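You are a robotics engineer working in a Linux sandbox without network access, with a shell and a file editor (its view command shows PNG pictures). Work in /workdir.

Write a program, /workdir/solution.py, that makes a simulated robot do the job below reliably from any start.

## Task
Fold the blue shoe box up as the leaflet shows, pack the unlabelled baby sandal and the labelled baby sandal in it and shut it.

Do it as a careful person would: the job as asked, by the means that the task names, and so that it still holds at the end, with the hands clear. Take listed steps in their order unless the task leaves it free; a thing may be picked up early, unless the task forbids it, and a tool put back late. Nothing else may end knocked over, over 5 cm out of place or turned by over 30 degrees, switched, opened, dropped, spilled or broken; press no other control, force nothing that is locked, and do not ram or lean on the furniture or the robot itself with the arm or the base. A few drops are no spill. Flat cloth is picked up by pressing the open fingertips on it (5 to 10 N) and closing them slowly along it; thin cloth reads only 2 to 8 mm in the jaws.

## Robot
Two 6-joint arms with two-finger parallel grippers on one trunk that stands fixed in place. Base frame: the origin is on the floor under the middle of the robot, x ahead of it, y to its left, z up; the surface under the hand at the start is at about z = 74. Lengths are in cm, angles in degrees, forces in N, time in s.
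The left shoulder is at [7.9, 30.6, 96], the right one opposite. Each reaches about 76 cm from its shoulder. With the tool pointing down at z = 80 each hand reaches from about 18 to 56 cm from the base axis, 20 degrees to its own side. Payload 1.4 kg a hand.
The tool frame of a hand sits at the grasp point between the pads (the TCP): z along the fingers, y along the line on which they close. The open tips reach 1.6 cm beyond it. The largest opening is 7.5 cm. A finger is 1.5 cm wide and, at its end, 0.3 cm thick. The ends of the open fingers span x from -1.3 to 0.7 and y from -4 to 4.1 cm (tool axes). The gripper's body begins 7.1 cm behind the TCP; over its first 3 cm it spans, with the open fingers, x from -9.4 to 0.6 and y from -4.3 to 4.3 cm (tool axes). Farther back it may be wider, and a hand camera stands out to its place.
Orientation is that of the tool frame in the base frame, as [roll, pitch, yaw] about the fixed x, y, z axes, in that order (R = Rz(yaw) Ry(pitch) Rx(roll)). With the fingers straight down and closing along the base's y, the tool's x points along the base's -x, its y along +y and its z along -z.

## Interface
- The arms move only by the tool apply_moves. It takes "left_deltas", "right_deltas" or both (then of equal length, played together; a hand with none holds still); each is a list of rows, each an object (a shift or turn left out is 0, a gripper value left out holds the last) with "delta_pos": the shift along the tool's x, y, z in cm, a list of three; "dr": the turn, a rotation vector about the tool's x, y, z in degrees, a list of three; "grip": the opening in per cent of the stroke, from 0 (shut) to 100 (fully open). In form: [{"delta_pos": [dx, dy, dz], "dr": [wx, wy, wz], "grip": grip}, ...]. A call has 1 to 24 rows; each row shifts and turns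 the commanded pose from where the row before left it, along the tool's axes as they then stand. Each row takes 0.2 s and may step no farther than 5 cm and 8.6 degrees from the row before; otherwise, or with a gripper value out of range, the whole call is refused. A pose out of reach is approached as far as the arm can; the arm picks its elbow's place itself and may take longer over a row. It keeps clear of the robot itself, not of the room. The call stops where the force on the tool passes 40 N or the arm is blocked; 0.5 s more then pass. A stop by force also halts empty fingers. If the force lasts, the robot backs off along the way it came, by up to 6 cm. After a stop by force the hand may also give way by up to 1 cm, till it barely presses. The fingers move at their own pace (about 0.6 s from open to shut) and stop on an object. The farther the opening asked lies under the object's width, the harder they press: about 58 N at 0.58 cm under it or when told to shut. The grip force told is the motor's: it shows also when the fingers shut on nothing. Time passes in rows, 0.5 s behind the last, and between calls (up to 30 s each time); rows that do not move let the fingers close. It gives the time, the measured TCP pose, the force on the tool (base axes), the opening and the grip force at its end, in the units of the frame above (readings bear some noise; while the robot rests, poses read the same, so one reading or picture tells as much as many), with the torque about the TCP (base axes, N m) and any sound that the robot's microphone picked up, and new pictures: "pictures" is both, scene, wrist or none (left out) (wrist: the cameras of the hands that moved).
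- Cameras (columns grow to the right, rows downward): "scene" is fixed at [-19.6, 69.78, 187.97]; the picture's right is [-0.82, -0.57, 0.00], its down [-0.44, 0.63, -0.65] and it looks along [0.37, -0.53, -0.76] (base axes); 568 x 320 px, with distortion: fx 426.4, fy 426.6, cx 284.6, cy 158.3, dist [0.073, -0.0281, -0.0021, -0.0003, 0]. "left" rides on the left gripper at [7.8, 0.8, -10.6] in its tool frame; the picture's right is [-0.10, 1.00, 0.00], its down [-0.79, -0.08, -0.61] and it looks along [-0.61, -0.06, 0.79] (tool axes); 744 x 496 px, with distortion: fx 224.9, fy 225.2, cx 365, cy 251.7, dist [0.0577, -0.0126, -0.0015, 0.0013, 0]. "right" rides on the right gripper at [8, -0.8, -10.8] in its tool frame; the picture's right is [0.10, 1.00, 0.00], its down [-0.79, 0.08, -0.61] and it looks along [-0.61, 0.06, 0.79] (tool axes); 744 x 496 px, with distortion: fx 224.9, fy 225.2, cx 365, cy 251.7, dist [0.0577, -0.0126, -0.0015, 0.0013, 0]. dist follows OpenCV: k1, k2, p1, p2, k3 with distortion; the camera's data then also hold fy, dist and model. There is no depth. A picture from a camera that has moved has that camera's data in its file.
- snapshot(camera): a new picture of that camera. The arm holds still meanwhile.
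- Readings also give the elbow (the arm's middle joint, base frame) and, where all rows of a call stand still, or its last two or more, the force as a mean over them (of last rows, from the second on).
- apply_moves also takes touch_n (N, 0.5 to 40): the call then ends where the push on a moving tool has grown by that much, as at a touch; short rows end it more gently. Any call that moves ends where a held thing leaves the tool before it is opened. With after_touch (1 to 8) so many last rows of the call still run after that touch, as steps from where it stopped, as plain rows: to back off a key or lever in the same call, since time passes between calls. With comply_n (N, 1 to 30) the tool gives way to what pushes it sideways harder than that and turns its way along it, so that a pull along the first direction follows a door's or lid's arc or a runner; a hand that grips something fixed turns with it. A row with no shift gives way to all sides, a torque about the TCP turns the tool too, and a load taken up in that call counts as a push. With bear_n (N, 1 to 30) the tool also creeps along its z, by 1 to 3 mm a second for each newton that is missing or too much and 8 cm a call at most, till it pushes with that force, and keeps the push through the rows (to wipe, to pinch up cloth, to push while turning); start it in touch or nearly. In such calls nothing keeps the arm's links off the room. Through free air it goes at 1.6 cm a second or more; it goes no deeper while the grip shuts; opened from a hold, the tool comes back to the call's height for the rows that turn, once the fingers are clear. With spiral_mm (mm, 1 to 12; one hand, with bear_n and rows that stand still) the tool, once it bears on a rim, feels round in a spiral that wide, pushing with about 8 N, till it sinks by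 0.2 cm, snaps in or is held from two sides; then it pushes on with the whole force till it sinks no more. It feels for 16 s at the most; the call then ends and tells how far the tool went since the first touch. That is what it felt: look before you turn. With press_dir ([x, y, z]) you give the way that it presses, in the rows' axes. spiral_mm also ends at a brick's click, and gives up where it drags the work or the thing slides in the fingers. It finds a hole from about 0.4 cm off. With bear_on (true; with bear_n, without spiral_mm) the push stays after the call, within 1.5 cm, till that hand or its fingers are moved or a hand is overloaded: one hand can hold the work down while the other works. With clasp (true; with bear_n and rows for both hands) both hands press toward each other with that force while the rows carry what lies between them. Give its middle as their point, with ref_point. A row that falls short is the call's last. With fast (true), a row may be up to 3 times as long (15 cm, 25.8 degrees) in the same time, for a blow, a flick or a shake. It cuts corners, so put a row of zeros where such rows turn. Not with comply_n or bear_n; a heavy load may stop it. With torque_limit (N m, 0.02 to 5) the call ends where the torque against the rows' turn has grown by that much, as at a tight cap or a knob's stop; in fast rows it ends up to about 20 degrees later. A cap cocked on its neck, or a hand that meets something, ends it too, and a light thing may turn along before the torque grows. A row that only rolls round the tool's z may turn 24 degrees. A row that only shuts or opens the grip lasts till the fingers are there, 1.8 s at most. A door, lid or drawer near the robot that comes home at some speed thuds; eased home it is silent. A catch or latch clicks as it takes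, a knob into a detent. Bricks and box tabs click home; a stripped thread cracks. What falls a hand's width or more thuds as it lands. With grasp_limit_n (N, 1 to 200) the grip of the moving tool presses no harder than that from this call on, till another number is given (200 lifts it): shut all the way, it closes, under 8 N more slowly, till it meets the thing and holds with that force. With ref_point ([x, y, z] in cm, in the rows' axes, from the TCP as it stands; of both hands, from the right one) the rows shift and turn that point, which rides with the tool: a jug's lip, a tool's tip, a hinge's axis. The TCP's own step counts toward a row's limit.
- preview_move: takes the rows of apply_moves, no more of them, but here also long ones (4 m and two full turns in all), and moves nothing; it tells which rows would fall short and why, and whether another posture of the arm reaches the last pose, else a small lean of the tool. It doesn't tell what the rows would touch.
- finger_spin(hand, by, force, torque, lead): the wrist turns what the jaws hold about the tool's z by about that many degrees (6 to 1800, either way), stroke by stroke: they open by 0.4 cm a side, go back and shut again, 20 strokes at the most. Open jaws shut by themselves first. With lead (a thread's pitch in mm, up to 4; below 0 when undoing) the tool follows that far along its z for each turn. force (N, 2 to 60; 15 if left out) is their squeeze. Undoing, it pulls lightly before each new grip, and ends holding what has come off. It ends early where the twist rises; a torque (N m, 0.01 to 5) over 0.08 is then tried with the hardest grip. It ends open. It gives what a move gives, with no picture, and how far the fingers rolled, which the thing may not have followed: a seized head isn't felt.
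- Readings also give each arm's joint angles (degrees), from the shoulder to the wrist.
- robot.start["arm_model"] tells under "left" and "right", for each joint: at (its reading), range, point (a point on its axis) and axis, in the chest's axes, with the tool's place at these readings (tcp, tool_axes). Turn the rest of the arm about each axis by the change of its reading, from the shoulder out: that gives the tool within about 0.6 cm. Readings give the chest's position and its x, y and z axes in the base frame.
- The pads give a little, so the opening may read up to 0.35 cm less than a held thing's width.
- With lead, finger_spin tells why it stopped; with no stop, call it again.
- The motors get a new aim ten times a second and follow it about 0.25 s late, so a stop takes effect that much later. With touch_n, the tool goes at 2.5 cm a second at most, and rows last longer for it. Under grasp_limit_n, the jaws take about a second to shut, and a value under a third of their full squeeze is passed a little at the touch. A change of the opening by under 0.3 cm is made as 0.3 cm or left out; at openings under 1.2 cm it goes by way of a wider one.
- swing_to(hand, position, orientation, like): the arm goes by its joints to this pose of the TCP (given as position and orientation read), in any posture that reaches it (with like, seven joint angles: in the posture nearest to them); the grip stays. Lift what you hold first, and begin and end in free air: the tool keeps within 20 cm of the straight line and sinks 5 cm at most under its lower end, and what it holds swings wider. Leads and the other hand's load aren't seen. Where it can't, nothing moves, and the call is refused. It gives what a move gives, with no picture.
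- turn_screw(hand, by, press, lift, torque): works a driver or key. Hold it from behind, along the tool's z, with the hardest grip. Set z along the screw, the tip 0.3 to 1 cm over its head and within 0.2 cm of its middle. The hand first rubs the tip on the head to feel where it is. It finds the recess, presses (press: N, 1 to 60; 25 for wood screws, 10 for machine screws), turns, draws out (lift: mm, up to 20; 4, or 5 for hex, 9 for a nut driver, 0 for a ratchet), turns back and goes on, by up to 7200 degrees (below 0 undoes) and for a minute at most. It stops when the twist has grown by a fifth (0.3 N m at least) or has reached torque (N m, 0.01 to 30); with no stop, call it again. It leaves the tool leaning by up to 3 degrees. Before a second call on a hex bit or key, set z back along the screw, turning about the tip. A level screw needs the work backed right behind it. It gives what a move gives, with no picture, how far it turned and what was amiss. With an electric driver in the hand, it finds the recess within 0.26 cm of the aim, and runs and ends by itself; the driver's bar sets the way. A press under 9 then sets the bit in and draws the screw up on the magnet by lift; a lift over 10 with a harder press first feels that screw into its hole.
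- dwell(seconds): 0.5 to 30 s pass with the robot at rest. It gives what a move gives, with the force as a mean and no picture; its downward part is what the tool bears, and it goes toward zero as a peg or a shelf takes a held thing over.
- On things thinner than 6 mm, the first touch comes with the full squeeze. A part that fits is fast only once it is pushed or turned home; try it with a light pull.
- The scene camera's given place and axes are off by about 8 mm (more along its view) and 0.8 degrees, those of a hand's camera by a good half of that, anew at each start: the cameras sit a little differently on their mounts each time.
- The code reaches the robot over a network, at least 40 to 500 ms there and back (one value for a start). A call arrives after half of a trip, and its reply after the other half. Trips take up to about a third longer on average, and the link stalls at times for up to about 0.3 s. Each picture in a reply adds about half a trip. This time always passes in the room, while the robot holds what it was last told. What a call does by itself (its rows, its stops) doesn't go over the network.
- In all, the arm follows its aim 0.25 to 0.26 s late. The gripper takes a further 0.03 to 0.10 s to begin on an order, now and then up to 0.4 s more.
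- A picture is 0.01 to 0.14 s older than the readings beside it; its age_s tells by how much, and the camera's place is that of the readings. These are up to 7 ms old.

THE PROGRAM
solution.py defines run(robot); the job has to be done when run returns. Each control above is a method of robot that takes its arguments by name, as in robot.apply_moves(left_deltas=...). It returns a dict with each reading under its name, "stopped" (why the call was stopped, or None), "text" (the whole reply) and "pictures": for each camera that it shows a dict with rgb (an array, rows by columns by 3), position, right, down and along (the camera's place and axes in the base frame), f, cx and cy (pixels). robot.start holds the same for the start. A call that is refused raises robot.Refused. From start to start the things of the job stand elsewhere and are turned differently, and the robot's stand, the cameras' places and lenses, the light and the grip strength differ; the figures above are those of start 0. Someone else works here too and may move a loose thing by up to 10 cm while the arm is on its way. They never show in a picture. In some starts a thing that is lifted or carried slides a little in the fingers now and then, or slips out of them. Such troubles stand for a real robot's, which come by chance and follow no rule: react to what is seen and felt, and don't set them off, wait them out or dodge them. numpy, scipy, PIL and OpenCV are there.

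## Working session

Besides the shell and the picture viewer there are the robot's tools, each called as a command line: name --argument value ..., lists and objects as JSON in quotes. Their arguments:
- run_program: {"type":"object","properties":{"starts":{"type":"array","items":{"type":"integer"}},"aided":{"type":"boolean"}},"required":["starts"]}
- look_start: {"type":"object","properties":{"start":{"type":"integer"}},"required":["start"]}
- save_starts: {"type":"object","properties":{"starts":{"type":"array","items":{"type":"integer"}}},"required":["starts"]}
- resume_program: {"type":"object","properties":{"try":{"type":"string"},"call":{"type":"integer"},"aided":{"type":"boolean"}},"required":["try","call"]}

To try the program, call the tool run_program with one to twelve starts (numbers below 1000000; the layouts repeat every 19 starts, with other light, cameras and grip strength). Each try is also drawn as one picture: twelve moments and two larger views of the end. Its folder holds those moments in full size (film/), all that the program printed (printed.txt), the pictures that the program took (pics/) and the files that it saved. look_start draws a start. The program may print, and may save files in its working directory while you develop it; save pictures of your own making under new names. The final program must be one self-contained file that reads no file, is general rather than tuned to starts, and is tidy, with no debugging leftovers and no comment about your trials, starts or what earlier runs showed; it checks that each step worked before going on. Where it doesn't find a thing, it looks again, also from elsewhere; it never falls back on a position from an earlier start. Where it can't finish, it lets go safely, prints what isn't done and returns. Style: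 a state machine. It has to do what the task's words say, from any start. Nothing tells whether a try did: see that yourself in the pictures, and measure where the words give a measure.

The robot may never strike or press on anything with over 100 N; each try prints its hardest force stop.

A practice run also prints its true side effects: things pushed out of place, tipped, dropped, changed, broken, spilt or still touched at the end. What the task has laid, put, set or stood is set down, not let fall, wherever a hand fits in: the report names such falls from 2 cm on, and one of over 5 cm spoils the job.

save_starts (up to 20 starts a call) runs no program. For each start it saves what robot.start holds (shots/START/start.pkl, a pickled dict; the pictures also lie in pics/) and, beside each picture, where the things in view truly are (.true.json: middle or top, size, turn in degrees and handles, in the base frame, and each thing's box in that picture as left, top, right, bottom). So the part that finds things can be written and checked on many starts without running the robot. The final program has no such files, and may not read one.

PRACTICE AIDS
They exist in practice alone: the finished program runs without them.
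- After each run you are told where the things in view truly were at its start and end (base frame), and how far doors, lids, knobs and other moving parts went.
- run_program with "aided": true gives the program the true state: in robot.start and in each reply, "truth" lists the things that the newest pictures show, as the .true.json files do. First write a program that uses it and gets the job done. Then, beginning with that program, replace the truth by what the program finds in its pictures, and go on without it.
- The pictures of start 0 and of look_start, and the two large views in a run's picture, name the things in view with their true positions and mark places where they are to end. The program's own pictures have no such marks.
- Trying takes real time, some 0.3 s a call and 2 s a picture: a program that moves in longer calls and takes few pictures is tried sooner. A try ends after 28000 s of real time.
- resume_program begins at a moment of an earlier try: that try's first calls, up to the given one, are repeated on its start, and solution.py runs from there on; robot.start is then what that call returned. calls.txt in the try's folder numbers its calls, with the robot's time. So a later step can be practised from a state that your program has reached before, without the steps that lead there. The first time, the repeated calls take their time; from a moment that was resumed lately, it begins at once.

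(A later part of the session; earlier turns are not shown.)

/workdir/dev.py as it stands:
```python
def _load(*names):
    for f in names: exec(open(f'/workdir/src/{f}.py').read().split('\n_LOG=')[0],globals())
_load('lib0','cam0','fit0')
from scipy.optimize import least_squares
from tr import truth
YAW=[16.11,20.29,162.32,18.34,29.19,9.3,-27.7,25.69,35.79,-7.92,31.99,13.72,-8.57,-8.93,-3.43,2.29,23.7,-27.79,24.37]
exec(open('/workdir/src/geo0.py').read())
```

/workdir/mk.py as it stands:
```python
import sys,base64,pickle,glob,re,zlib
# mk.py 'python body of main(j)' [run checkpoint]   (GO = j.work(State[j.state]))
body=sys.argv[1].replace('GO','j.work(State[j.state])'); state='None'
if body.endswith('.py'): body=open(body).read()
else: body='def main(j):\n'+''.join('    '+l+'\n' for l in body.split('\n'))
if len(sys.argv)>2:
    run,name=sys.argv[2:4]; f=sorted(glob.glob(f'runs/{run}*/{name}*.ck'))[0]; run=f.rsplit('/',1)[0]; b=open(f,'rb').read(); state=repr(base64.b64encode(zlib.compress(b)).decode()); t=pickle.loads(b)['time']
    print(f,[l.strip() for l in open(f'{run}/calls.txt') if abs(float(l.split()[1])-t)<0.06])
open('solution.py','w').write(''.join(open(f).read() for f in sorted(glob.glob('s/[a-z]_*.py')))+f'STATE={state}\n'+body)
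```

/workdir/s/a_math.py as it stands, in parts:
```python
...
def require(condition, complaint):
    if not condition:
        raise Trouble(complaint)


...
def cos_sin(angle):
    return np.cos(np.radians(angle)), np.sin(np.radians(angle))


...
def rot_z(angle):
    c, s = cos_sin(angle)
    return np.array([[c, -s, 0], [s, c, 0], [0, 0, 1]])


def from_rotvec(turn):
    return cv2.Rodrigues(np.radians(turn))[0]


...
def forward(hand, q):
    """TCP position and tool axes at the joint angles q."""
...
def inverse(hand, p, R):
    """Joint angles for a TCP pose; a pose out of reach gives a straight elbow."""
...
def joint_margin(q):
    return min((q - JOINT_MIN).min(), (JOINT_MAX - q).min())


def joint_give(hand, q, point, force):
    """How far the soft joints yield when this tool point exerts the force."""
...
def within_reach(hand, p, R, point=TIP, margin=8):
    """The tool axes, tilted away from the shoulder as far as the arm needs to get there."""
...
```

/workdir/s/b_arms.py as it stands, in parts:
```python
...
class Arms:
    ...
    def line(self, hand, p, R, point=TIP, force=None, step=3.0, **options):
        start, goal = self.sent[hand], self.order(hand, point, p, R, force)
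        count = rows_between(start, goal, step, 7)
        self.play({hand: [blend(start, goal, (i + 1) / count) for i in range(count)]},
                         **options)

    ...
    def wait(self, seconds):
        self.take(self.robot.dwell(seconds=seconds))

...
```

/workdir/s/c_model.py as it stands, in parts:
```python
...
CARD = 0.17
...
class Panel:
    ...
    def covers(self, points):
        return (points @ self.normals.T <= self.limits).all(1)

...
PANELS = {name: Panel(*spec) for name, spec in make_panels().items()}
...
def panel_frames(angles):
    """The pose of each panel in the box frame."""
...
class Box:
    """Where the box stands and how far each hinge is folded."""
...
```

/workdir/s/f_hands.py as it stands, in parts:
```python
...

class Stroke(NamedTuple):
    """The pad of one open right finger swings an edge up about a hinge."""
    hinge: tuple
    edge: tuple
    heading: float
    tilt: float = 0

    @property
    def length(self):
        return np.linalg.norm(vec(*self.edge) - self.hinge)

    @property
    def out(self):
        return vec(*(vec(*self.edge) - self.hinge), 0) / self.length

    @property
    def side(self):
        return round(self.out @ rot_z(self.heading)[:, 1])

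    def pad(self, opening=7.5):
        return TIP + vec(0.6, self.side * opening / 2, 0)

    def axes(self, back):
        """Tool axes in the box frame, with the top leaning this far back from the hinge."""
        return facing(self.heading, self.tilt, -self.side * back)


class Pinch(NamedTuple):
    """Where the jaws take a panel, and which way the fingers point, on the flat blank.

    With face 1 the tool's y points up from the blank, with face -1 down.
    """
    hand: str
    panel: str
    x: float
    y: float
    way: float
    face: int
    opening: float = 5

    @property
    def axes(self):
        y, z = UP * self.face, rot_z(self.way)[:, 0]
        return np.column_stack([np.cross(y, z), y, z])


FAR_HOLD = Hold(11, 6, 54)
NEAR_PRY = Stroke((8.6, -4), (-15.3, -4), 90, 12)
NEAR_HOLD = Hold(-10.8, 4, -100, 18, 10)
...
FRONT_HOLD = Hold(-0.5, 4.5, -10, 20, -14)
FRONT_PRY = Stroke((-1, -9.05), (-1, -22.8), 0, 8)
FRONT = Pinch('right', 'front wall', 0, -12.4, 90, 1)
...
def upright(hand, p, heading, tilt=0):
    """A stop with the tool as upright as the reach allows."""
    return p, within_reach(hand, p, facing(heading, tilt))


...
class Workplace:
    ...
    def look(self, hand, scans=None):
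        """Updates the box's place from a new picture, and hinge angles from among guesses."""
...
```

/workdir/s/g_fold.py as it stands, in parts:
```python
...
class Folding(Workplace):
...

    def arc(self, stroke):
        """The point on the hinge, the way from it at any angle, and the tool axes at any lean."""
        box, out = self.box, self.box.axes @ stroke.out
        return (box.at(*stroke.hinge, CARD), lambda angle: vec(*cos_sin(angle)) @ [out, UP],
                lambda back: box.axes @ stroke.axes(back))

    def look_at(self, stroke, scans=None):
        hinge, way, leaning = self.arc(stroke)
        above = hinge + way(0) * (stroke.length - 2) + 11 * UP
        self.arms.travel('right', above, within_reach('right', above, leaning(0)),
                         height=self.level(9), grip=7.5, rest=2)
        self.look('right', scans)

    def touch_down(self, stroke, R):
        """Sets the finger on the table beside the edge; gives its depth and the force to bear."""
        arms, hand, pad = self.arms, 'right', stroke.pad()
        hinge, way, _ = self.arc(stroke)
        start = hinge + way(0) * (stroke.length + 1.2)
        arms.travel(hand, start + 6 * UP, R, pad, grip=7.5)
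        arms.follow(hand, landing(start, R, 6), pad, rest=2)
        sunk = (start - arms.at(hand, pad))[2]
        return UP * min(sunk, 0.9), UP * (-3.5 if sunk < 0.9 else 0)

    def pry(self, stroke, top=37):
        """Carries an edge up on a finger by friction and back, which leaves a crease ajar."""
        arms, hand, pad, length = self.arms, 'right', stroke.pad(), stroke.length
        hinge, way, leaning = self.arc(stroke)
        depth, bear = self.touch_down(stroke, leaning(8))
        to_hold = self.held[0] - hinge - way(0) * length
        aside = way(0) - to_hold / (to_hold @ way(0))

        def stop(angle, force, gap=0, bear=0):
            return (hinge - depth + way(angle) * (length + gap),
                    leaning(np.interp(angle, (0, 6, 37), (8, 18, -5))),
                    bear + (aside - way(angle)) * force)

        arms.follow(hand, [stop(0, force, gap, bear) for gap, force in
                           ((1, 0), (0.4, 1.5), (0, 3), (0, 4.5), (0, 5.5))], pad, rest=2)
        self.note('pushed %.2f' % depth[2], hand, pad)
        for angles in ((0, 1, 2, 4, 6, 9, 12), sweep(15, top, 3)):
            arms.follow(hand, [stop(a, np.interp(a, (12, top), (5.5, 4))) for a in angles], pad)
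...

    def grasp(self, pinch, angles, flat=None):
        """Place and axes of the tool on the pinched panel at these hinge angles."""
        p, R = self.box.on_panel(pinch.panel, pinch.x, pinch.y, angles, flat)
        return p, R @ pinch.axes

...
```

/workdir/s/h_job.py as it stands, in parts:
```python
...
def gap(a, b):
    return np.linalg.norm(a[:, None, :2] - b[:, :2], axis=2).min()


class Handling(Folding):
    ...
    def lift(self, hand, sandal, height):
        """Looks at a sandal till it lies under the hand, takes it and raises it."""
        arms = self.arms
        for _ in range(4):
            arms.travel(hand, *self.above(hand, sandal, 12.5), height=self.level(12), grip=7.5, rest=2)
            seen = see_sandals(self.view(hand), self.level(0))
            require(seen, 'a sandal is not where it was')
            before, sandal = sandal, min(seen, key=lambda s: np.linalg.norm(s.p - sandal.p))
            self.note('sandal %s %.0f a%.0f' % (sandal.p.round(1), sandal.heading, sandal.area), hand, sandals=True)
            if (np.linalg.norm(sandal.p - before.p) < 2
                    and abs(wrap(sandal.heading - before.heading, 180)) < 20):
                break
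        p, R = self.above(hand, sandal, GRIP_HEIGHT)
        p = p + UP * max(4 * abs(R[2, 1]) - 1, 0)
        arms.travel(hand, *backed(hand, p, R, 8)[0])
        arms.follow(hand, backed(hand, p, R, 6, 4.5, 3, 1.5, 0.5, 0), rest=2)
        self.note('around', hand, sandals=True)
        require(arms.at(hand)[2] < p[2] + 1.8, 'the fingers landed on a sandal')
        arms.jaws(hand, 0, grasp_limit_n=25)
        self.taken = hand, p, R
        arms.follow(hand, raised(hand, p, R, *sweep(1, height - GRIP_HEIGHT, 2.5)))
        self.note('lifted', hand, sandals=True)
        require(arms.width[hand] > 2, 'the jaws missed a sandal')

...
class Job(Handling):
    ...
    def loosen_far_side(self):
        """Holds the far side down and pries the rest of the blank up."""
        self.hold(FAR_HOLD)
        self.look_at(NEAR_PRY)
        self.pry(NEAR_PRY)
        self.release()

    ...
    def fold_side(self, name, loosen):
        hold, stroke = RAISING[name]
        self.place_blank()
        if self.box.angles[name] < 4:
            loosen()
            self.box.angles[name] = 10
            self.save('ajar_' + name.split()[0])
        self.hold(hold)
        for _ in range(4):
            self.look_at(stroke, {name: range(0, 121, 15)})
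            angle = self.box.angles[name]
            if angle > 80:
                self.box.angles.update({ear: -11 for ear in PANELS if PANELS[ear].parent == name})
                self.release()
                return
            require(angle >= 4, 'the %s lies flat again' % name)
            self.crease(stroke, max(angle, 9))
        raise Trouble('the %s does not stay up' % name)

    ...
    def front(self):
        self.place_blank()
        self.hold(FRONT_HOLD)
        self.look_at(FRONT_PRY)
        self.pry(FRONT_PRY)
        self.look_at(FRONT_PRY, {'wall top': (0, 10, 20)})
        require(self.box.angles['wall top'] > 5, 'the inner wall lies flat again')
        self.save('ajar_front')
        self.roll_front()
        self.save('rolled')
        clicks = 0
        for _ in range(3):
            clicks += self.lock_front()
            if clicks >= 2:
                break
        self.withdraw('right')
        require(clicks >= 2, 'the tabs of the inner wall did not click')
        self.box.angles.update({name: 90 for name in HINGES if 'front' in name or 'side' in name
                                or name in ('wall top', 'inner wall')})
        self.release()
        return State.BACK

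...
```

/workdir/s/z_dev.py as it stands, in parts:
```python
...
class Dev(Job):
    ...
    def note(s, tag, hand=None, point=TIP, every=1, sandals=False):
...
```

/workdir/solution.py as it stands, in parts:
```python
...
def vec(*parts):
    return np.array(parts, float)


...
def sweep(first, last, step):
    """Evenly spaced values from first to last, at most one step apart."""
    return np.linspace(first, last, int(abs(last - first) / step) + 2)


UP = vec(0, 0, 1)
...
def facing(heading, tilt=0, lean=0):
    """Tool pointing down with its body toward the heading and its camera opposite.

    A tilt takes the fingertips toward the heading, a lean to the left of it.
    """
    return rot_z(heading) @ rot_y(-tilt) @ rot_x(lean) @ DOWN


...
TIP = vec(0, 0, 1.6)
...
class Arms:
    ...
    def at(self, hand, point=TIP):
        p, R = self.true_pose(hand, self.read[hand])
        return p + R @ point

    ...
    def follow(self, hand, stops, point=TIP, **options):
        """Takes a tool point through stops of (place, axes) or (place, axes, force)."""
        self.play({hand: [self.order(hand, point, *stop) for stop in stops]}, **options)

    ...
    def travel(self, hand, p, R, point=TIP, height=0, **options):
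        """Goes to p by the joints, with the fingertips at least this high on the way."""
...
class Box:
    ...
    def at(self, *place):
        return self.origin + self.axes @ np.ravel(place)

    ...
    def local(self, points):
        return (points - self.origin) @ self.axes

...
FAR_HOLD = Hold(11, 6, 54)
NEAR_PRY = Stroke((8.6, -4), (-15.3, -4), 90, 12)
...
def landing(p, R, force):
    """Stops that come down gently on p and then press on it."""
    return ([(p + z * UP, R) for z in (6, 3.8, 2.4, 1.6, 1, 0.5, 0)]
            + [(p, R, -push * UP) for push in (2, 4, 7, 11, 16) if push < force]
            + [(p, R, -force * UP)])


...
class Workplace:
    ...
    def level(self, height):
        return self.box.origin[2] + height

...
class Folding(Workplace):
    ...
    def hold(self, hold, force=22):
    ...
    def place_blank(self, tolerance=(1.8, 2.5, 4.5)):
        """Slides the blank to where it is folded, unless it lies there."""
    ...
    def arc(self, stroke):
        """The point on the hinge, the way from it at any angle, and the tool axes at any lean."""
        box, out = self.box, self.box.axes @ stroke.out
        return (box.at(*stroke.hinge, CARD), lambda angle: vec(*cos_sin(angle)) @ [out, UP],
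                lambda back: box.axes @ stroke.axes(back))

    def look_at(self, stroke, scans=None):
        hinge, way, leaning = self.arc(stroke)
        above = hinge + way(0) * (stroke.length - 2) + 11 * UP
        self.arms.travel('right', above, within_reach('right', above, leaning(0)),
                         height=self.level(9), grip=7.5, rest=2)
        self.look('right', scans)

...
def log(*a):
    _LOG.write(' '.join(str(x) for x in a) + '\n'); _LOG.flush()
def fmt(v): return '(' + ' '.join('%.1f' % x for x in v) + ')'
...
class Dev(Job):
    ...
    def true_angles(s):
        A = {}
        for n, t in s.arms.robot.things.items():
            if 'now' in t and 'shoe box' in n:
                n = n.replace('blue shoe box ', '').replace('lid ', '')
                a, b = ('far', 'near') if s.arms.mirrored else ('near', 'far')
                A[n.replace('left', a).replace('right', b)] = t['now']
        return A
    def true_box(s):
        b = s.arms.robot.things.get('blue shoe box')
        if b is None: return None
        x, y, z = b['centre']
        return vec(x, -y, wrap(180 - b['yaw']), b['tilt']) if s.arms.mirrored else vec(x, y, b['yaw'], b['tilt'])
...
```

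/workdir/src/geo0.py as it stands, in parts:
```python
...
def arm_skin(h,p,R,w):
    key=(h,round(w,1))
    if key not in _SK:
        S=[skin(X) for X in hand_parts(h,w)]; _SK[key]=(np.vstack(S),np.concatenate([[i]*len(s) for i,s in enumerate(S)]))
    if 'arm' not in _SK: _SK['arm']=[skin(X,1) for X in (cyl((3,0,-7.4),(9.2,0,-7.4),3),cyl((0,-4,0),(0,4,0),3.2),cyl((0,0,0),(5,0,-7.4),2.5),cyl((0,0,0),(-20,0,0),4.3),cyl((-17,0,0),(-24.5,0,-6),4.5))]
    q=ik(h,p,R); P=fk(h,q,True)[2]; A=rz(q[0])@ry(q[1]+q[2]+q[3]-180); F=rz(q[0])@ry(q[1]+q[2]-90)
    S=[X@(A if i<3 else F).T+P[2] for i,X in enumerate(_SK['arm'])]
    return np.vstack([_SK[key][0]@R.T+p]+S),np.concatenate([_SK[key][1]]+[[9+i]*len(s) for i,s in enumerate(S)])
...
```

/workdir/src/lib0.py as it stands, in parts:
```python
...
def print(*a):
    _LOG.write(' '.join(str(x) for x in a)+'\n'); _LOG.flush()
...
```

```bash
cd /workdir && cat > x2.py <<'EOF'
def main(j):
    arms, box = j.arms, j.box
    j.place_blank()
    j.hold(FAR_HOLD)
    j.look_at(NEAR_PRY)
    stroke = NEAR_PRY
    hand, length = 'right', stroke.length
    hinge, way, _ = j.arc(stroke)
    S = stroke.side
    KINDS = {'pad': (lambda b: box.axes @ facing(90, 12, -S * b), TIP + vec(.6, S * 3.75, 0), 7.5),
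             'outer': (lambda b: box.axes @ facing(90, 12, -S * b), TIP + vec(.6, -S * .3, 0), 0),
             'outer4': (lambda b: box.axes @ facing(90, 4, -S * b), TIP + vec(.6, -S * .3, 0), 0),
             'outer25': (lambda b: box.axes @ facing(90, 25, -S * b), TIP + vec(.6, -S * .3, 0), 0)}
    def rep(tag):
        A = j.true_angles(); t = box.local(arms.at(hand, pad))
        return '%s %.1f/%.1f x%.1f|' % (tag, A['far side'], A['near side'], t[0])
    for kind, e, lean, push, top in VARIANTS:
        leaning, pad, opening = KINDS[kind]
        start = hinge + way(0) * (length + 1.2)
        try:
            arms.travel(hand, start + 4 * UP, leaning(e), pad, grip=opening, height=j.level(4))
            arms.follow(hand, landing(start, leaning(e), 6)[1:], pad, rest=2)
            depth = UP * (start - arms.at(hand, pad))[2]
            to_hold = j.held[0] - hinge - way(0) * length
            aside = way(0) - to_hold / (to_hold @ way(0))
            def stop(angle, force, b, gap=0, bear=0):
                return (hinge - depth + way(angle) * (length + gap), leaning(b), -bear * UP + (aside - way(angle)) * force)
            o = [rep('0')]
            arms.follow(hand, [stop(0, f, e, g, p) for g, f, p in ((1, 0, 3.5), (.4, 1.5, 3.5), (0, 3, 3.5), (0, 4.5, 3.5), (0, push, 3.5))], pad, rest=2)
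            o += [rep('push')]
            for angles in ((0, 1, 2, 4, 6, 8), (10, 12, 14), (16, 17), (20, 23, 26), (29, 32, 35, 37)):
                if angles[-1] > top: break
                arms.follow(hand, [stop(a, push, np.interp(a, (0, 17, 37), (e, lean, 2 * lean - e))) for a in angles], pad)
                o += [rep(angles[-1])]
            log((kind, e, lean, push), 'z0 %.2f' % depth[2], *o)
            if GENTLE or top > 20: arms.follow(hand, [stop(a, 2 + a / 8, e) for a in sweep(top - 3, 2, 3)] + [stop(1, 1, e), stop(1, 0, e, 2), stop(8, 0, e, 3)], pad)
            else: arms.follow(hand, [stop(top, 2, lean), stop(top, 0, lean, 1), stop(top, 0, lean, 2.5), stop(8, 0, e, 3)], pad)
        except Trouble as t: log(kind, t)
    log(fmt(j.true_box()))
GENTLE = 0
VARIANTS = [(k, e, l, p, 17) for k, e, l, p in (('pad', 8, 18, 5.5), ('pad', 3, 0, 5.5), ('pad', 3, -8, 5.5), ('outer', -15, -20, 5.5), ('outer', -10, -10, 5.5), ('outer', -5, -5, 5.5), ('outer', 0, 0, 5.5), ('outer', -5, 10, 5.5), ('outer', -25, -25, 5.5), ('outer4', -10, -10, 5.5), ('outer25', -10, -10, 5.5), ('outer', -10, -10, 3.5), ('outer', -10, -10, 8))]
EOF
python3 mk.py x2.py 059_start15 near_side4 && python3 -c "import ast;ast.parse(open('solution.py').read())"
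```

```text
runs/059_start15/near_side4.ck ['87 192.8 s apply_moves']
```

resume_program --try "059_start15" --call 87 --aided true

```text
start 15: the program ran to its end; ended at 370 s after 96 calls; force stops 0; side effects: bx box right side is still touched; picture: runs/066_start15/film.png
truly, at the start (base frame, cm): blue shoe box middle [36.0, -11.9, 74.1], turned 2.0 degrees; unlabelled baby sandal middle [31.0, 37.4, 76.6], turned -78.0 degrees; blue shoe box inside top [36.0, -11.7, 74.2], turned 2.0 degrees; labelled baby sandal middle [30.4, -47.1, 76.6], turned 114.0 degrees; folded child t-shirt middle [35.1, 60.8, 79.1], turned -90.0 degrees; blue shoe box lid flap middle [34.5, 23.9, 74.1], turned to 0.0 degrees (shut 90.0, open 0.0); folded child t-shirt middle [35.3, 61.5, 77.1], turned -89.0 degrees; folded child t-shirt middle [34.1, 60.9, 75.0], turned -91.0 degrees; tape dispenser middle [-7.0, -73.0, 99.6], turned -160.0 degrees; blue shoe box lid middle [35.0, 12.5, 74.1], turned to -0.0 degrees (shut 90.0, open 0.0); blue shoe box left lid wing middle [24.1, 12.4, 74.1], turned to -0.0 degrees (shut 90.0, open 0.0); blue shoe box inner wall middle [36.8, -31.4, 74.1], turned to -0.0 degrees (shut 90.0, open 0.0); blue shoe box left front ear middle [24.5, -24.1, 74.1], turned to -0.0 degrees (shut 90.0, open 0.0); blue shoe box wall top middle [36.6, -27.9, 74.1], turned to -0.0 degrees (shut 90.0, open 0.0); blue shoe box right lid wing middle [45.8, 13.3, 74.1], turned to 0.0 degrees (shut 90.0, open 0.0); blue shoe box front wall middle [36.5, -24.3, 74.1], turned to -0.0 degrees (shut 90.0, open 0.0)
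truly, at the end (base frame, cm): blue shoe box middle [39.9, -11.9, 74.1], turned 2.0 degrees; unlabelled baby sandal middle [31.0, 37.4, 76.6], turned -78.0 degrees; blue shoe box inside top [39.9, -11.8, 74.3], turned 2.0 degrees; labelled baby sandal middle [40.3, -51.4, 76.6], turned 89.0 degrees; blue shoe box right back ear middle [51.3, 0.3, 74.1], turned to 0.5 degrees (shut 90.0, open 0.0); blue shoe box right side middle [51.8, -11.4, 74.1], turned to 0.0 degrees (shut 90.0, open 0.0); blue shoe box left side middle [27.9, -12.4, 74.1], turned to -0.1 degrees (shut 90.0, open 0.0); blue shoe box back wall middle [39.4, 0.5, 74.1], turned to 0.3 degrees (shut 90.0, open 0.0); blue shoe box left front ear middle [28.4, -24.1, 74.1], turned to -0.1 degrees (shut 90.0, open 0.0); blue shoe box left back ear middle [27.5, -0.7, 74.1], turned to 0.0 degrees (shut 90.0, open 0.0); blue shoe box right front ear middle [52.2, -23.2, 74.1], turned to 0.0 degrees (shut 90.0, open 0.0); blue shoe box right lid wing middle [49.7, 13.3, 74.2], turned to 1.2 degrees (shut 90.0, open 0.0); leaflet middle [70.5, -8.8, 87.3], turned -92.0 degrees; blue shoe box lid middle [38.9, 12.4, 74.2], turned to -0.3 degrees (shut 90.0, open 0.0); blue shoe box front wall middle [40.3, -24.3, 74.1], turned to -0.0 degrees (shut 90.0, open 0.0); blue shoe box inner wall middle [40.6, -31.5, 74.1], turned to 0.1 degrees (shut 90.0, open 0.0)
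truly, parts that move: blue shoe box lid flap turns from 90 (shut) to 0 (open) degrees: 0 at the start, 0 to 0 on the way, 0 at the end; blue shoe box lid turns from 90 (shut) to 0 (open) degrees: -0 at the start, -0.4 to 1.4 on the way, -0.3 at the end; blue shoe box left lid wing turns from 90 (shut) to 0 (open) degrees: -0 at the start, -0 to 0.1 on the way, 0.1 at the end; blue shoe box inner wall turns from 90 (shut) to 0 (open) degrees: -0 at the start, -0 to 0.1 on the way, 0.1 at the end; blue shoe box left front ear turns from 90 (shut) to 0 (open) degrees: -0 at the start, -0.1 to 0.6 on the way, -0.1 at the end; blue shoe box wall top turns from 90 (shut) to 0 (open) degrees: -0 at the start, -0 to 0.2 on the way, 0 at the end; blue shoe box right lid wing turns from 90 (shut) to 0 (open) degrees: 0 at the start, 0 to 1.8 on the way, 1.2 at the end; blue shoe box front wall turns from 90 (shut) to 0 (open) degrees: -0 at the start, -0 to 0.2 on the way, -0 at the end
```

```bash
cd /workdir && cat runs/066*/log.txt | cut -c1-220
```

```text
look 1 l 196.8 139/0 e0.5  | dA  box (39.2 -11.2 2.4) err (0.2 0.8 1.4)
## held 201.0 l (10.3 6.3 -0.5) lag (-5.1 6.2 -8.9) w 0.0 (39.0 -12.0 1.0 0.0) 
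look 2 r 204.8 167/2 e0.3  | dA  box (39.0 -10.9 1.8) err (-0.0 1.1 0.8)
('pad', 8, 18, 5.5) z0 0.25 0 0.0/0.0 x-16.9| push 0.0/-0.1 x-10.9| 8 0.0/-0.1 x-10.5| 14 0.0/-0.1 x-10.7| 17 0.0/-0.1 x-10.7|
('pad', 3, 0, 5.5) z0 0.23 0 0.0/-0.1 x-16.7| push 0.0/-0.0 x-14.9| 8 0.0/0.6 x-12.7| 14 0.0/0.6 x-10.1| 17 0.0/0.6 x-9.9|
('pad', 3, -8, 5.5) z0 0.28 0 0.0/0.6 x-16.8| push 0.0/-0.0 x-14.8| 8 6.4/3.5 x-14.6| 14 0.0/0.2 x-10.1| 17 0.0/0.2 x-9.7|
('outer', -15, -20, 5.5) z0 0.22 0 0.0/0.2 x-16.3| push 0.0/0.2 x-14.8| 8 6.3/4.2 x-14.6| 14 11.2/6.7 x-14.2| 17 14.0/8.0 x-13.8|
('outer', -10, -10, 5.5) z0 0.25 0 0.1/-0.3 x-16.6| push 0.0/-0.1 x-14.7| 8 6.5/4.0 x-14.5| 14 11.6/6.2 x-14.0| 17 0.0/-0.1 x-10.7|
('outer', -5, -5, 5.5) z0 0.30 0 0.0/-0.1 x-16.8| push 0.0/-0.0 x-14.4| 8 0.0/-0.0 x-10.6| 14 0.0/-0.0 x-10.3| 17 0.0/-0.0 x-10.0|
('outer', 0, 0, 5.5) z0 0.31 0 0.0/-0.0 x-17.0| push 0.0/-0.0 x-11.3| 8 0.0/-0.0 x-10.6| 14 0.0/-0.0 x-10.4| 17 0.0/-0.0 x-10.3|
('outer', -5, 10, 5.5) z0 0.26 0 0.0/-0.0 x-17.0| push 0.0/-0.0 x-14.3| 8 0.0/-0.0 x-10.5| 14 0.0/-0.0 x-10.6| 17 0.0/-0.0 x-10.8|
('outer', -25, -25, 5.5) z0 0.15 0 0.0/-0.0 x-16.3| push 0.0/-0.0 x-14.7| 8 6.1/3.7 x-14.2| 14 11.3/6.3 x-13.7| 17 13.7/7.0 x-13.5|
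('outer4', -10, -10, 5.5) z0 0.22 0 0.0/0.3 x-16.4| push 0.0/0.3 x-14.4| 8 6.2/3.9 x-14.1| 14 11.7/5.7 x-13.7| 17 14.5/6.6 x-13.3|
('outer25', -10, -10, 5.5) z0 0.30 0 0.0/-0.0 x-16.8| push 0.0/-0.0 x-14.2| 8 6.6/3.6 x-14.0| 14 0.0/0.0 x-12.0| 17 0.0/0.0 x-9.8|
('outer', -10, -10, 3.5) z0 0.25 0 0.0/0.0 x-16.6| push 0.0/0.0 x-15.3| 8 0.0/-0.0 x-12.3| 14 0.0/-0.0 x-11.9| 17 0.0/-0.0 x-11.6|
('outer', -10, -10, 8) z0 0.26 0 0.0/-0.0 x-16.6| push 0.0/-0.0 x-14.1| 8 6.2/5.2 x-13.8| 14 11.4/7.0 x-13.4| 17 0.0/-0.1 x-8.5|
(39.9 -11.9 2.0 0.0)
END 369.9 96 calls 0 troubles 
```

```bash
cd /workdir && python3 - <<'EOF'
import re
p='s/f_hands.py'; s=open(p).read()
a=s.index("class Stroke"); b=s.index("class Pinch")
s=s[:a]+'''class Stroke(NamedTuple):
    """The right fingers swing an edge up about a hinge, in the box frame."""
    hinge: tuple
    edge: tuple
    heading: float
    tilt: float = 0

    @property
    def length(self):
        return np.linalg.norm(vec(*self.edge) - self.hinge)

    @property
    def out(self):
        return vec(*(vec(*self.edge) - self.hinge), 0) / self.length

    def pad(self, opening):
        """The end of the finger that is farther from the hinge, in tool axes."""
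        return TIP + vec(0.6, self.out @ rot_z(self.heading)[:, 1] * opening / 2, 0)

    def axes(self, lean):
        """Tool axes with the top leaning this far toward the hinge."""
        return from_rotvec(np.cross(self.out, UP) * lean) @ facing(self.heading, self.tilt)


'''+s[b:]
s=s.replace("NEAR_PRY = Stroke((8.6, -4), (-15.3, -4), 90, 12)","NEAR_PRY = Stroke((8.6, -4), (-15.3, -4), 90, 4)")
s=s.replace("FRONT_PRY = Stroke((-1, -9.05), (-1, -22.8), 0, 8)","FRONT_PRY = Stroke((-1, -9.05), (-1, -22.8), -90)")
open(p,'w').write(s)
p='s/g_fold.py'; s=open(p).read()
a=s.index("    def arc("); b=s.index("    def grasp(")
s=s[:a]+'''    def arc(self, stroke):
        """The point on the hinge, the way from it at any angle, and the tool axes at any lean."""
        box, out = self.box, self.box.axes @ stroke.out
        return (box.at(*stroke.hinge, CARD), lambda angle: vec(*cos_sin(angle)) @ [out, UP],
                lambda lean: box.axes @ stroke.axes(lean))

    def look_at(self, stroke, scans=None):
        hinge, way, leaning = self.arc(stroke)
        above = hinge + way(0) * (stroke.length - 2) + 11 * UP
        self.arms.travel('right', above, within_reach('right', above, leaning(0)),
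                         height=self.level(9), grip=7.5, rest=2)
        self.look('right', scans)

    def touch_down(self, stroke, R, opening):
        """Sets the finger on the table beside the edge; gives its depth and the force to bear."""
        arms, hand, pad = self.arms, 'right', stroke.pad(opening)
        hinge, way, _ = self.arc(stroke)
        start = hinge + way(0) * (stroke.length + 1.4)
        arms.travel(hand, start + 6 * UP, R, pad, grip=opening)
        arms.follow(hand, landing(start, R, 6), pad, rest=2)
        sunk = (start - arms.at(hand, pad))[2]
        return UP * min(sunk, 0.9), UP * (-3.5 if sunk < 0.9 else 0)

    def pry(self, stroke, top, leans):
        """Carries an edge up on the shut fingers by friction and back, which leaves a crease ajar.

        The fingers lean over the card, from the first lean to the second, to keep their bite.
        """
        arms, hand, pad, length = self.arms, 'right', stroke.pad(0), stroke.length
        hinge, way, leaning = self.arc(stroke)
        depth, bear = self.touch_down(stroke, leaning(leans[0]), 0)
        to_hold = self.held[0] - hinge - way(0) * length
        aside = way(0) - to_hold / (to_hold @ way(0))

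        def stop(angle, force, gap=0, bear=0):
            return (hinge - depth + way(angle) * (length + gap),
                    leaning(np.interp(angle, (0, top), leans)), bear + (aside - way(angle)) * force)

        arms.follow(hand, [stop(0, force, gap, bear) for gap, force in
                           ((1, 0), (0.4, 1.5), (0, 3), (0, 4.5), (0, 6))], pad, rest=2)
        self.note('pushed %.2f' % depth[2], hand, pad)
        for angles in ((0, 1, 2, 4, 6, 9, 12), sweep(15, top, 3)):
            arms.follow(hand, [stop(a, 6) for a in angles], pad)
            self.note('pried', hand, pad)
            if np.linalg.norm(arms.at(hand, pad) + depth - hinge) < length - 2.5:
                break
        else:
            arms.wait(2)
            angles = sweep(top - 3, 3, 4)
            arms.follow(hand, [stop(a, 3 + 3 * a / top) for a in angles], pad)
        arms.follow(hand, [stop(angles[-1], 1), stop(angles[-1], 0, 2), stop(angles[-1], 0, 3)], pad)
        arms.line(hand, arms.at(hand) + 7 * UP, leaning(0))

    def crease(self, stroke, first):
        """Gets behind a panel that is ajar and folds it far over, so that it stays upright."""
        arms, hand, length, pad = self.arms, 'right', stroke.length, stroke.pad(3)
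        hinge, way, leaning = self.arc(stroke)
        R, middle = leaning(-5), max(first - 15, 60)

        def behind(angle):
            return hinge + way(angle) * (length - 2.2)

        if first < 60:
            depth, _ = self.touch_down(stroke, R, 7.5)

            def under(angle):
                return hinge - depth + way(angle) * length - UP * min(2.2, angle / 22 + 0.6)

            arms.follow(hand, [(under(9) + way(0) * 1.2, R), (under(first) + way(0) * 0.5, R)]
                        + [(under(a), R, -way(0) * np.interp(a, (9, 18, 40, 70), (3, 6.5, 6.5, 3.5)))
                           for a in sweep(first, middle - 5, 5)], stroke.pad(7.5))
        else:
            arms.travel(hand, behind(middle) + way(0) * 3, R, pad, height=self.level(10), grip=3)
        self.note('half', hand, stroke.pad(7.5))
        arms.follow(hand, [(behind(a), R, way(a + 90) * 3.5) for a in sweep(middle, 140, 9)]
                    + [(behind(143), R, -way(0) * push * 0.4 - UP * push) for push in (6, 9, 12.5)],
                    pad, grip=3)
        arms.wait(10)
        self.note('creased', hand, pad)
        arms.follow(hand, [(behind(140), R, -UP * 5)]
                    + [(behind(a), R) for a in (135, 120, 105, 90, 72)]
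                    + [(behind(72) + UP * z, R) for z in (2, 5)], pad)

'''+s[b:]
open(p,'w').write(s)
p='s/h_job.py'; s=open(p).read()
s=s.replace("self.pry(NEAR_PRY)","self.pry(NEAR_PRY, 34, (19, 42))").replace("self.pry(FRONT_PRY)","self.pry(FRONT_PRY, 37, (16, 26))")
s=s.replace("""        for _ in range(4):
            self.look_at(stroke, {name: range(0, 121, 15)})""","""        for attempt in range(4):
            self.look_at(stroke, {name: range(0, 121, 15)})""").replace("require(angle >= 4, 'the %s lies flat again' % name)","require(angle >= 5 or not attempt, 'the %s lies flat again' % name)")
s=s.replace("if self.box.angles[name] < 4:","if self.box.angles[name] < 5:")
open(p,'w').write(s)
EOF
cat dry.py | head -80; cat t11.py | head -50
```

```text
import sys,os,pickle,numpy as np,base64,warnings
from scipy.spatial.transform import Rotation as Rot
warnings.simplefilter('ignore')
os.makedirs('/tmp/dry',exist_ok=True); src=open('/workdir/solution.py').read(); os.chdir('/tmp/dry')
G={}; exec(compile(src,'/workdir/solution.py','exec'),G); st=int(sys.argv[1]) if len(sys.argv)>1 else 15
LIM=float(sys.argv[2]) if len(sys.argv)>2 else 1.5
sys.path.insert(0,'/workdir'); from tr import truth
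import dev as D
SEQ={}; G['DRY']=True; J=G['Dev']; T=truth(st)
class FakeFit: good=True; score=1
def look(j,hand,scans=None):
    for n in scans or ():
        k=SEQ[n]=SEQ.get(n,-1)+1
        seq=[12,86] if "side" in n else [25] if n=="back wall" else [67] if n=="flap" else [11] if n=='wall top' else [90] if n=='lid' else [85]
        j.box.angles[n]=seq[min(k,len(seq)-1)]
    return G['View'].__new__(G['View'])
J.look=look; J.seen=lambda *a:None
def fit(j,*a,**k): f=FakeFit(); f.angles=j.box.angles; return f
J.fit=fit
def adopt(j,*a):
    if not SEQ.get('found'): SEQ['found']=1; j.box.put(j.true_box()[:3])
J.adopt=adopt if not G.get('STATE') else lambda *a:None
G['best_places']=lambda *a:[(1,(0,0,0))]
C=G['Calibration']; C.add_view=lambda *a:None; C.solve=lambda s:True
SAND={}
def sandals():
    if not SAND:
        m=-1 if G['JOB'].arms.mirrored else 1
        for n,t in T.items():
            if n.endswith('baby sandal'): SAND[n]=G['Sandal'](np.array([t['centre'][0],m*t['centre'][1],74.]),m*(t['yaw']+90),82)
    return SAND
G['see_sandals']=lambda v,z:list(sandals().values())
sd=J.set_down
def set_down(j,hand,p,R):
    n=min(sandals(),key=lambda n:np.linalg.norm(SAND[n].p-j.taken[1])); SAND[n]=G['Sandal'](np.r_[p[:2],74],G['bearing'](-R[:,0]),82); print('   set down',n,p.round(1)); sd(j,hand,p,R)
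J.set_down=set_down
def contents(j):
    j.hover('right',0,0,15,90); k=sum(max(abs(j.box.local(s.p)))<9 for s in sandals().values()); return [k>0,k>1],[]
J.contents=contents
fs=J.free_spot
def free_spot(j,hand,views): return fs(j,hand,[G['View'](*j.arms.seen(j.arms.robot.start['pictures'][n])) for n in ('scene',j.arms.real(hand))])
J.free_spot=free_spot
A=G['Arms']; order=A.order
class Pose(tuple): pass
def noforce(s,hand,point,p,R,force=None):
    o=Pose(order(s,hand,point,p,R,force*np.array([1,1,0]) if os.environ.get('SLIP') and force is not None else None))
    o.forced=order(s,hand,point,p,R,force); return o
A.order=noforce
from scipy.spatial import cKDTree
def linkgap(a,b):
    cut=lambda S:(S[0][S[1]>=9],S[1][S[1]>=9])
    return min(D.gap(cut(a),b),D.gap(a,cut(b)))
play=A.play; LAST={}
def checked(s,paths,**k):
    w=(9,); b=99
    for goals in list(zip(*paths.values()))[::-2][::-1]:
        for h,g in zip(paths,goals): LAST[h]=getattr(g,'forced',g)
        S={h:D.arm_skin(h,*LAST.get(h,s.sent[h]),s.width[h]) for h in ('left','right')}; w=min(w,linkgap(*S.values()))
        for h in paths: X,I=S[h]; b=min(b,X[(I<9)&(X[:,2]<84.5),0].min(initial=99))
    if b<18: print(where(),'| command body %.1f'%b)
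    if w[0]<LIM+1: print(where(),'| command',float(w[0]),w[1:])
    return play(s,paths,**k)
A.play=checked
def where():
    f=sys._getframe(); o=[]
    while f:
        if f.f_code.co_filename.endswith('solution.py') and isinstance(f.f_locals.get('self'),G['Job']) and f.f_code.co_name!='work': o.append(f.f_code.co_name+':'+str(f.f_lineno)+(' '+str(f.f_locals['name']) if 'name' in f.f_locals and not o else ''))
        f=f.f_back
    return ' < '.join(o[:3])
GRID={n:(lambda g:np.vstack([g[(g@P.normals.T<=P.limits).all(1)],P.rim]))(np.array([[x,y,0] for x in np.arange(-15.3,15.4,.6) for y in np.arange(-23,39,.6)])) for n,P in G['PANELS'].items()}
def cardtree():
    b=G['JOB'].box
    if b is None: return cKDTree(np.zeros((1,3)))
    return cKDTree(np.vstack([(GRID[n]@R.T+p)@b.axes.T+b.origin for n,(p,R) in G['panel_frames'](b.angles).items()]))
class Mock:
    class Refused(Exception): pass
    def __init__(s):
        s.start=pickle.load(open(f'/workdir/shots/{st}/start.pkl','rb')); s.start['truth']=list(truth(st).values()); s.t=0; s.n=0
        s.P={h:(np.array(s.start[h+'_position']),D.rpy(s.start[h+'_orientation'])) for h in ('left','right')}; s.w={'left':7.5,'right':7.5}
        if G.get('STATE'):
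import glob,numpy as np,itertools,dev as D
from scipy.spatial import cKDTree
exec(''.join(open(f).read() for f in sorted(glob.glob('s/[a-y]_*.py'))))
box=Box(39.5,-12.5,0,74)
GRID={n:(lambda g:np.vstack([g[P.covers(g)],P.rim]))(np.mgrid[-15.3:15.4:.5,-23:39:.5,0:1].reshape(3,-1).T) for n,P in PANELS.items()}
def pts(A): return np.vstack([(GRID[n]@R.T+p)+box.origin for n,(p,R) in panel_frames({**box.angles,**A}).items() if 'side' in n or 'ear' in n])
K=cKDTree(np.vstack([pts({'far side':88,'near side':a}) for a in (60,90,120,143)]))
out=[]
for Y in (-4,-6):
    st=Stroke((-8.6,Y),(-15.3,Y),90,15); hinge=box.at(-8.6,Y,CARD); way=lambda a: vec(*cos_sin(a))@[st.out,UP]; R=st.axes(5)
    S=[D.arm_skin('right',p-R@st.pad(o),R,o) for p,o in ((hinge+way(0)*7,7.5),(hinge+way(55)*6.7-2*UP,7.5),(hinge+way(100)*4.5,3),(hinge+way(143)*4.5,3))]
    for x,y,h,t,l in itertools.product((0,1.5,3),(5,7.5),(-45,-30,-15),(8,18,26),(-10,-22)):
        p=box.at(x,y,CARD); R=within_reach('left',p,facing(h,t,l)); q=inverse('left',p-R@TIP,R); m=joint_margin(q+joint_give('left',q,TIP,-22*UP))
        if m<8: continue
        X,I=H=D.arm_skin('left',p-R@TIP,R,0); c=K.query(X)[0].min()
        if c<0.8: continue
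        g=min(D.gap(H,s) for s in S); out.append((min(c,g[0]-1),Y,x,y,h,t,l,round(c,1),g,round(m)))
for o in sorted(out,reverse=True)[:14]: print(*o[1:])
```

```bash
cd /workdir && python3 mk.py 'j.limit=2; j.until="BACK"; GO' 059_start15 near_side4 && sed -i 's/^    j.limit=2; j.until="BACK"; j.work(State\[j.state\])/    j.limit=2; j.until="BACK"; j.work(State.FAR_SIDE)/' solution.py && tail -2 solution.py && python3 dry.py 15 2>&1 | cut -c1-190 | head -40
```

```text
runs/059_start15/near_side4.ck ['87 192.8 s apply_moves']
def main(j):
    j.limit=2; j.until="BACK"; j.work(State.FAR_SIDE)
## TROUBLE FAR_SIDE: the right hand cannot reach its goal 19.8 (39.0 -12.0 1.0 0.0) 
   at require:23 < order:237 < noforce:46 < follow:279 < pry:1143
--
## TROUBLE FAR_SIDE: the right hand cannot reach its goal 55.8 (39.0 -12.0 1.0 0.0) 
   at require:23 < order:237 < noforce:46 < follow:279 < pry:1143
hold:1045 < loosen_far_side:1558 < fold_side:1583 | joint 1.5
pry:1143 < loosen_far_side:1560 < fold_side:1583 | hands 1.1 ('cam', 'phi', 6)
folding the far side up: the right hand cannot reach its goal
withdraw:1031 < let_go:1750 | hands 1.1 ('cam', 'phi', 0)
hold:1045 < loosen_far_side:1558 < fold_side:1583 | joint 1.5
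pry:1143 < loosen_far_side:1560 < fold_side:1583 | hands 1.1 ('cam', 'phi', 6)
folding the far side up: the right hand cannot reach its goal
dry ok 23 calls 56 s
```

```bash
cd /workdir && cat > t15.py <<'EOF'
import glob,numpy as np,itertools,dev as D
exec(''.join(open(f).read() for f in sorted(glob.glob('s/[a-y]_*.py'))))
np.set_printoptions(precision=0,suppress=True)
box=Box(39.5,-12.5,0,74)
def poses(Y,h,t,top,leans):
    st=Stroke((8.6,Y),(-15.3,Y),h,t); hinge=box.at(8.6,Y,CARD); way=lambda a: vec(*cos_sin(a))@[st.out,UP]; o=[]
    for a in (0,top/2,top):
        R=st.axes(np.interp(a,(0,top),leans)); p=hinge+way(a)*st.length-R@st.pad(0); q=inverse('right',p,R); q2=q+joint_give('right',q,st.pad(0),-way(a)*6+vec(0,2,0)); o.append((p,R,q,q2))
    return o
for Y,h,t in itertools.product((-4,-7,2),(90,),(4,12)):
    print(Y,h,t,*[x[3] for x in poses(Y,h,t,34,(19,42))])
for Y,h,t in itertools.product((-4,),(60,120,-90),(4,)):
    print(Y,h,t,*[x[3] for x in poses(Y,h,t,34,(19,42))])
EOF
python3 t15.py
```

```text
-4 90 4 [ 35.  30. 122.  30.  12.  57.] [ 31.  32. 106.  57.  17.  64.] [26. 42. 81. 84. 21. 71.]
-4 90 12 [ 31.  27. 126.  25.  19.  60.] [ 27.  29. 109.  53.  23.  66.] [23. 39. 85. 82. 26. 73.]
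-7 90 4 [ 30.  28. 126.  29.  12.  62.] [ 26.  29. 109.  56.  16.  68.] [22. 39. 85. 84. 19. 74.]
-7 90 12 [ 25.  25. 129.  25.  18.  66.] [ 22.  27. 112.  54.  22.  71.] [18. 37. 88. 82. 24. 77.]
2 90 4 [ 43.  35. 112.  33.  13.  49.] [38. 37. 96. 59. 20. 56.] [33. 48. 70. 87. 24. 64.]
2 90 12 [ 40.  31. 118.  26.  19.  51.] [ 35.  33. 102.  53.  26.  57.] [30. 44. 76. 83. 30. 66.]
-4 60 4 [ 32.  33. 119.  29.  11.  29.] [ 29.  34. 103.  55.  15.  35.] [25. 45. 79. 83. 19. 41.]
-4 120 4 [ 36.  27. 126.  31.  13.  86.] [ 31.  28. 109.  59.  18.  94.] [ 26.  38.  85.  87.  21. 102.]
-4 -90 4 [  22.   27.  129.   31.    4. -112.] [  19.   28.  113.   59.    6. -108.] [  16.   37.   90.   85.    8. -103.]
```

```bash
cd /workdir && cat >> t15.py <<'EOF'
print()
from scipy.spatial import cKDTree
GRID={n:(lambda g:np.vstack([g[P.covers(g)],P.rim]))(np.mgrid[-15.3:15.4:.5,-23:39:.5,0:1].reshape(3,-1).T) for n,P in PANELS.items()}
F=panel_frames({**box.angles,'far side':30}); p0,R0=F['far side']
K=cKDTree(np.vstack([((GRID[n]@R.T+p)-p0)@R0+box.origin for n,(p,R) in F.items() if not n.startswith('far') or 'wing' in n]))
out=[]
for Y in (-4,-7):
    P=poses(Y,90,4,29,(19,32)); print([x[3] for x in P])
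    S=[D.arm_skin('right',p,R,0) for p,R,q,q2 in P]+[D.arm_skin('right',*forward('right',P[-1][3]),0)]
    for x,y,h,t,l in itertools.product((11,12.5),(4,7),(-20,0,20,40,54,70),(0,10),(0,-10,10)):
        p=box.at(x,y,CARD); R=within_reach('left',p,facing(h,t,l)); q=inverse('left',p-R@TIP,R); m=joint_margin(q+joint_give('left',q,TIP,-22*UP))
        if m<5: continue
        X,I=H=D.arm_skin('left',p-R@TIP,R,0); c=K.query(X)[0].min()
        if c<0.8: continue
        g=min(D.gap(H,s) for s in S); out.append((min(c+1,g[0]),Y,x,y,h,t,l,round(c,1),g,round(m),round(np.degrees(np.arccos(-R[2,2])))))
for o in sorted(out,reverse=True)[:16]: print(*o[1:])
EOF
python3 t15.py | sed -n '11,$p'
```

```text
[array([ 35.,  30., 122.,  30.,  12.,  57.]), array([ 32.,  28., 112.,  49.,  15.,  61.]), array([29., 32., 95., 69., 18., 66.])]
[array([ 30.,  28., 126.,  29.,  12.,  62.]), array([ 28.,  26., 115.,  49.,  14.,  66.]), array([25., 29., 99., 69., 16., 70.])]
-4 12.5 7 70 0 0 3.2 (np.float64(4.0), 'cam', 'phi') 16 10
-4 12.5 7 70 0 10 3.2 (np.float64(3.6), 'cam', 'phi') 16 11
-7 12.5 7 70 10 10 3.1 (np.float64(3.6), 'cam', 'phi') 12 11
-7 12.5 7 20 0 -10 2.5 (np.float64(3.3), 'cam', 'phi') 14 19
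-7 12.5 4 70 0 -10 3.1 (np.float64(3.3), 'cam', 'phi') 13 14
-7 12.5 7 70 10 0 3.0 (np.float64(3.2), 'cam', 'phi') 13 14
-7 12.5 7 70 0 -10 3.1 (np.float64(3.2), 'cam', 'phi') 14 10
-4 12.5 7 70 0 -10 3.1 (np.float64(3.1), 'fore', 'phi') 14 10
-7 12.5 7 70 0 10 3.2 (np.float64(3.1), 'cam', 'phi') 16 11
-4 12.5 4 70 0 10 3.1 (np.float64(3.0), 'fore', 'phi') 15 15
-7 12.5 7 70 0 0 3.2 (np.float64(3.0), 'cam', 'phi') 16 10
-7 12.5 4 70 0 0 3.1 (np.float64(3.0), 'cam', 'phi') 14 14
-7 12.5 7 70 10 -10 2.9 (np.float64(2.9), 'q5', 'phi') 13 16
-4 11 7 70 0 10 1.9 (np.float64(2.9), 'cam', 'phi') 16 9
-4 11 7 70 0 0 1.8 (np.float64(3.1), 'cam', 'plate') 15 8
-7 12.5 4 70 10 10 3.0 (np.float64(2.8), 'q5', 'phi') 10 14
```

```bash
cd /workdir && sed -i 's/FAR_HOLD = Hold(11, 6, 54)/FAR_HOLD = Hold(12.3, 6.5, 70)/' s/f_hands.py && sed -i 's/self.pry(NEAR_PRY, 34, (19, 42))/self.pry(NEAR_PRY, 30, (19, 33))/' s/h_job.py && python3 - <<'EOF'
p='s/g_fold.py'; s=open(p).read()
s=s.replace("""            arms.wait(2)
            angles = sweep""","""            arms.wait(8)
            angles = sweep""")
open(p,'w').write(s)
EOF
python3 mk.py 'j.limit=2; j.work(State.FAR_SIDE)' 059_start15 near_side4 && python3 dry.py 15 2>&1 | cut -c1-190 | head -40
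```

```text
runs/059_start15/near_side4.ck ['87 192.8 s apply_moves']
hold:1045 < fold_side:1586 < far_side:1599 | command body 17.5
hold:1045 < front:1625 | card 0.6 ('left', 'f1up')
roll_front:1257 < front:1631 | card 1.1 ('right', 'f2up')
lock_front:1270 < front:1635 | card 1.1 ('right', 'plate')
lock_front:1270 < front:1635 | card 0.1 ('right', 'plate')
lock_front:1270 < front:1635 | card 0.1 ('right', 'plate')
lock_front:1270 < front:1635 | card 0.1 ('right', 'plate')
lock_front:1270 < front:1635 | card 0.1 ('right', 'plate')
lock_front:1270 < front:1635 | card 0.1 ('right', 'plate')
withdraw:1031 < front:1638 | card 0.6 ('right', 'plate')
lift_hold:1051 < release:1057 < front:1642 | card 0.5 ('left', 'f1up')
back:1652 | card 0.3 ('left', 'f2up')
turn_tray:1301 < wings:1668 | card 1.1 ('right', 'f2up')
bend:1208 < swing_by:1228 < wings:1672 | card 0.7 ('left', 'plate')
bend:1208 < swing_by:1228 < wings:1672 | card 0.1 ('left', 'plate')
bend:1211 < swing_by:1228 < wings:1672 | card 0.2 ('left', 'plate')
bend:1208 < swing_by:1228 < wings:1672 | card 0.7 ('left', 'plate')
bend:1208 < swing_by:1228 < wings:1672 | card 0.1 ('left', 'plate')
bend:1211 < swing_by:1228 < wings:1672 | card 0.2 ('left', 'plate')
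pinch:1190 < take:1203 < swing_by:1227 | card 1.1 ('left', 'f1up')
bend:1208 < swing_by:1228 < flap:1687 | card 1.1 ('left', 'f1up')
   set down unlabelled baby sandal [41.  -5.6 76.1]
set_down:1440 < stow:1506 < pack:1709 | card 0.5 ('left', 'f1up')
   set down labelled baby sandal [ 37.5 -11.6  76.1]
set_down:1440 < stow:1506 < pack:1709 | card 0.5 ('right', 'f2up')
lower_lid:1333 < shut:1725 | card 0.1 ('left', 'f1up')
The sandals are packed and the box is shut.
dry ok 233 calls 648 s
```

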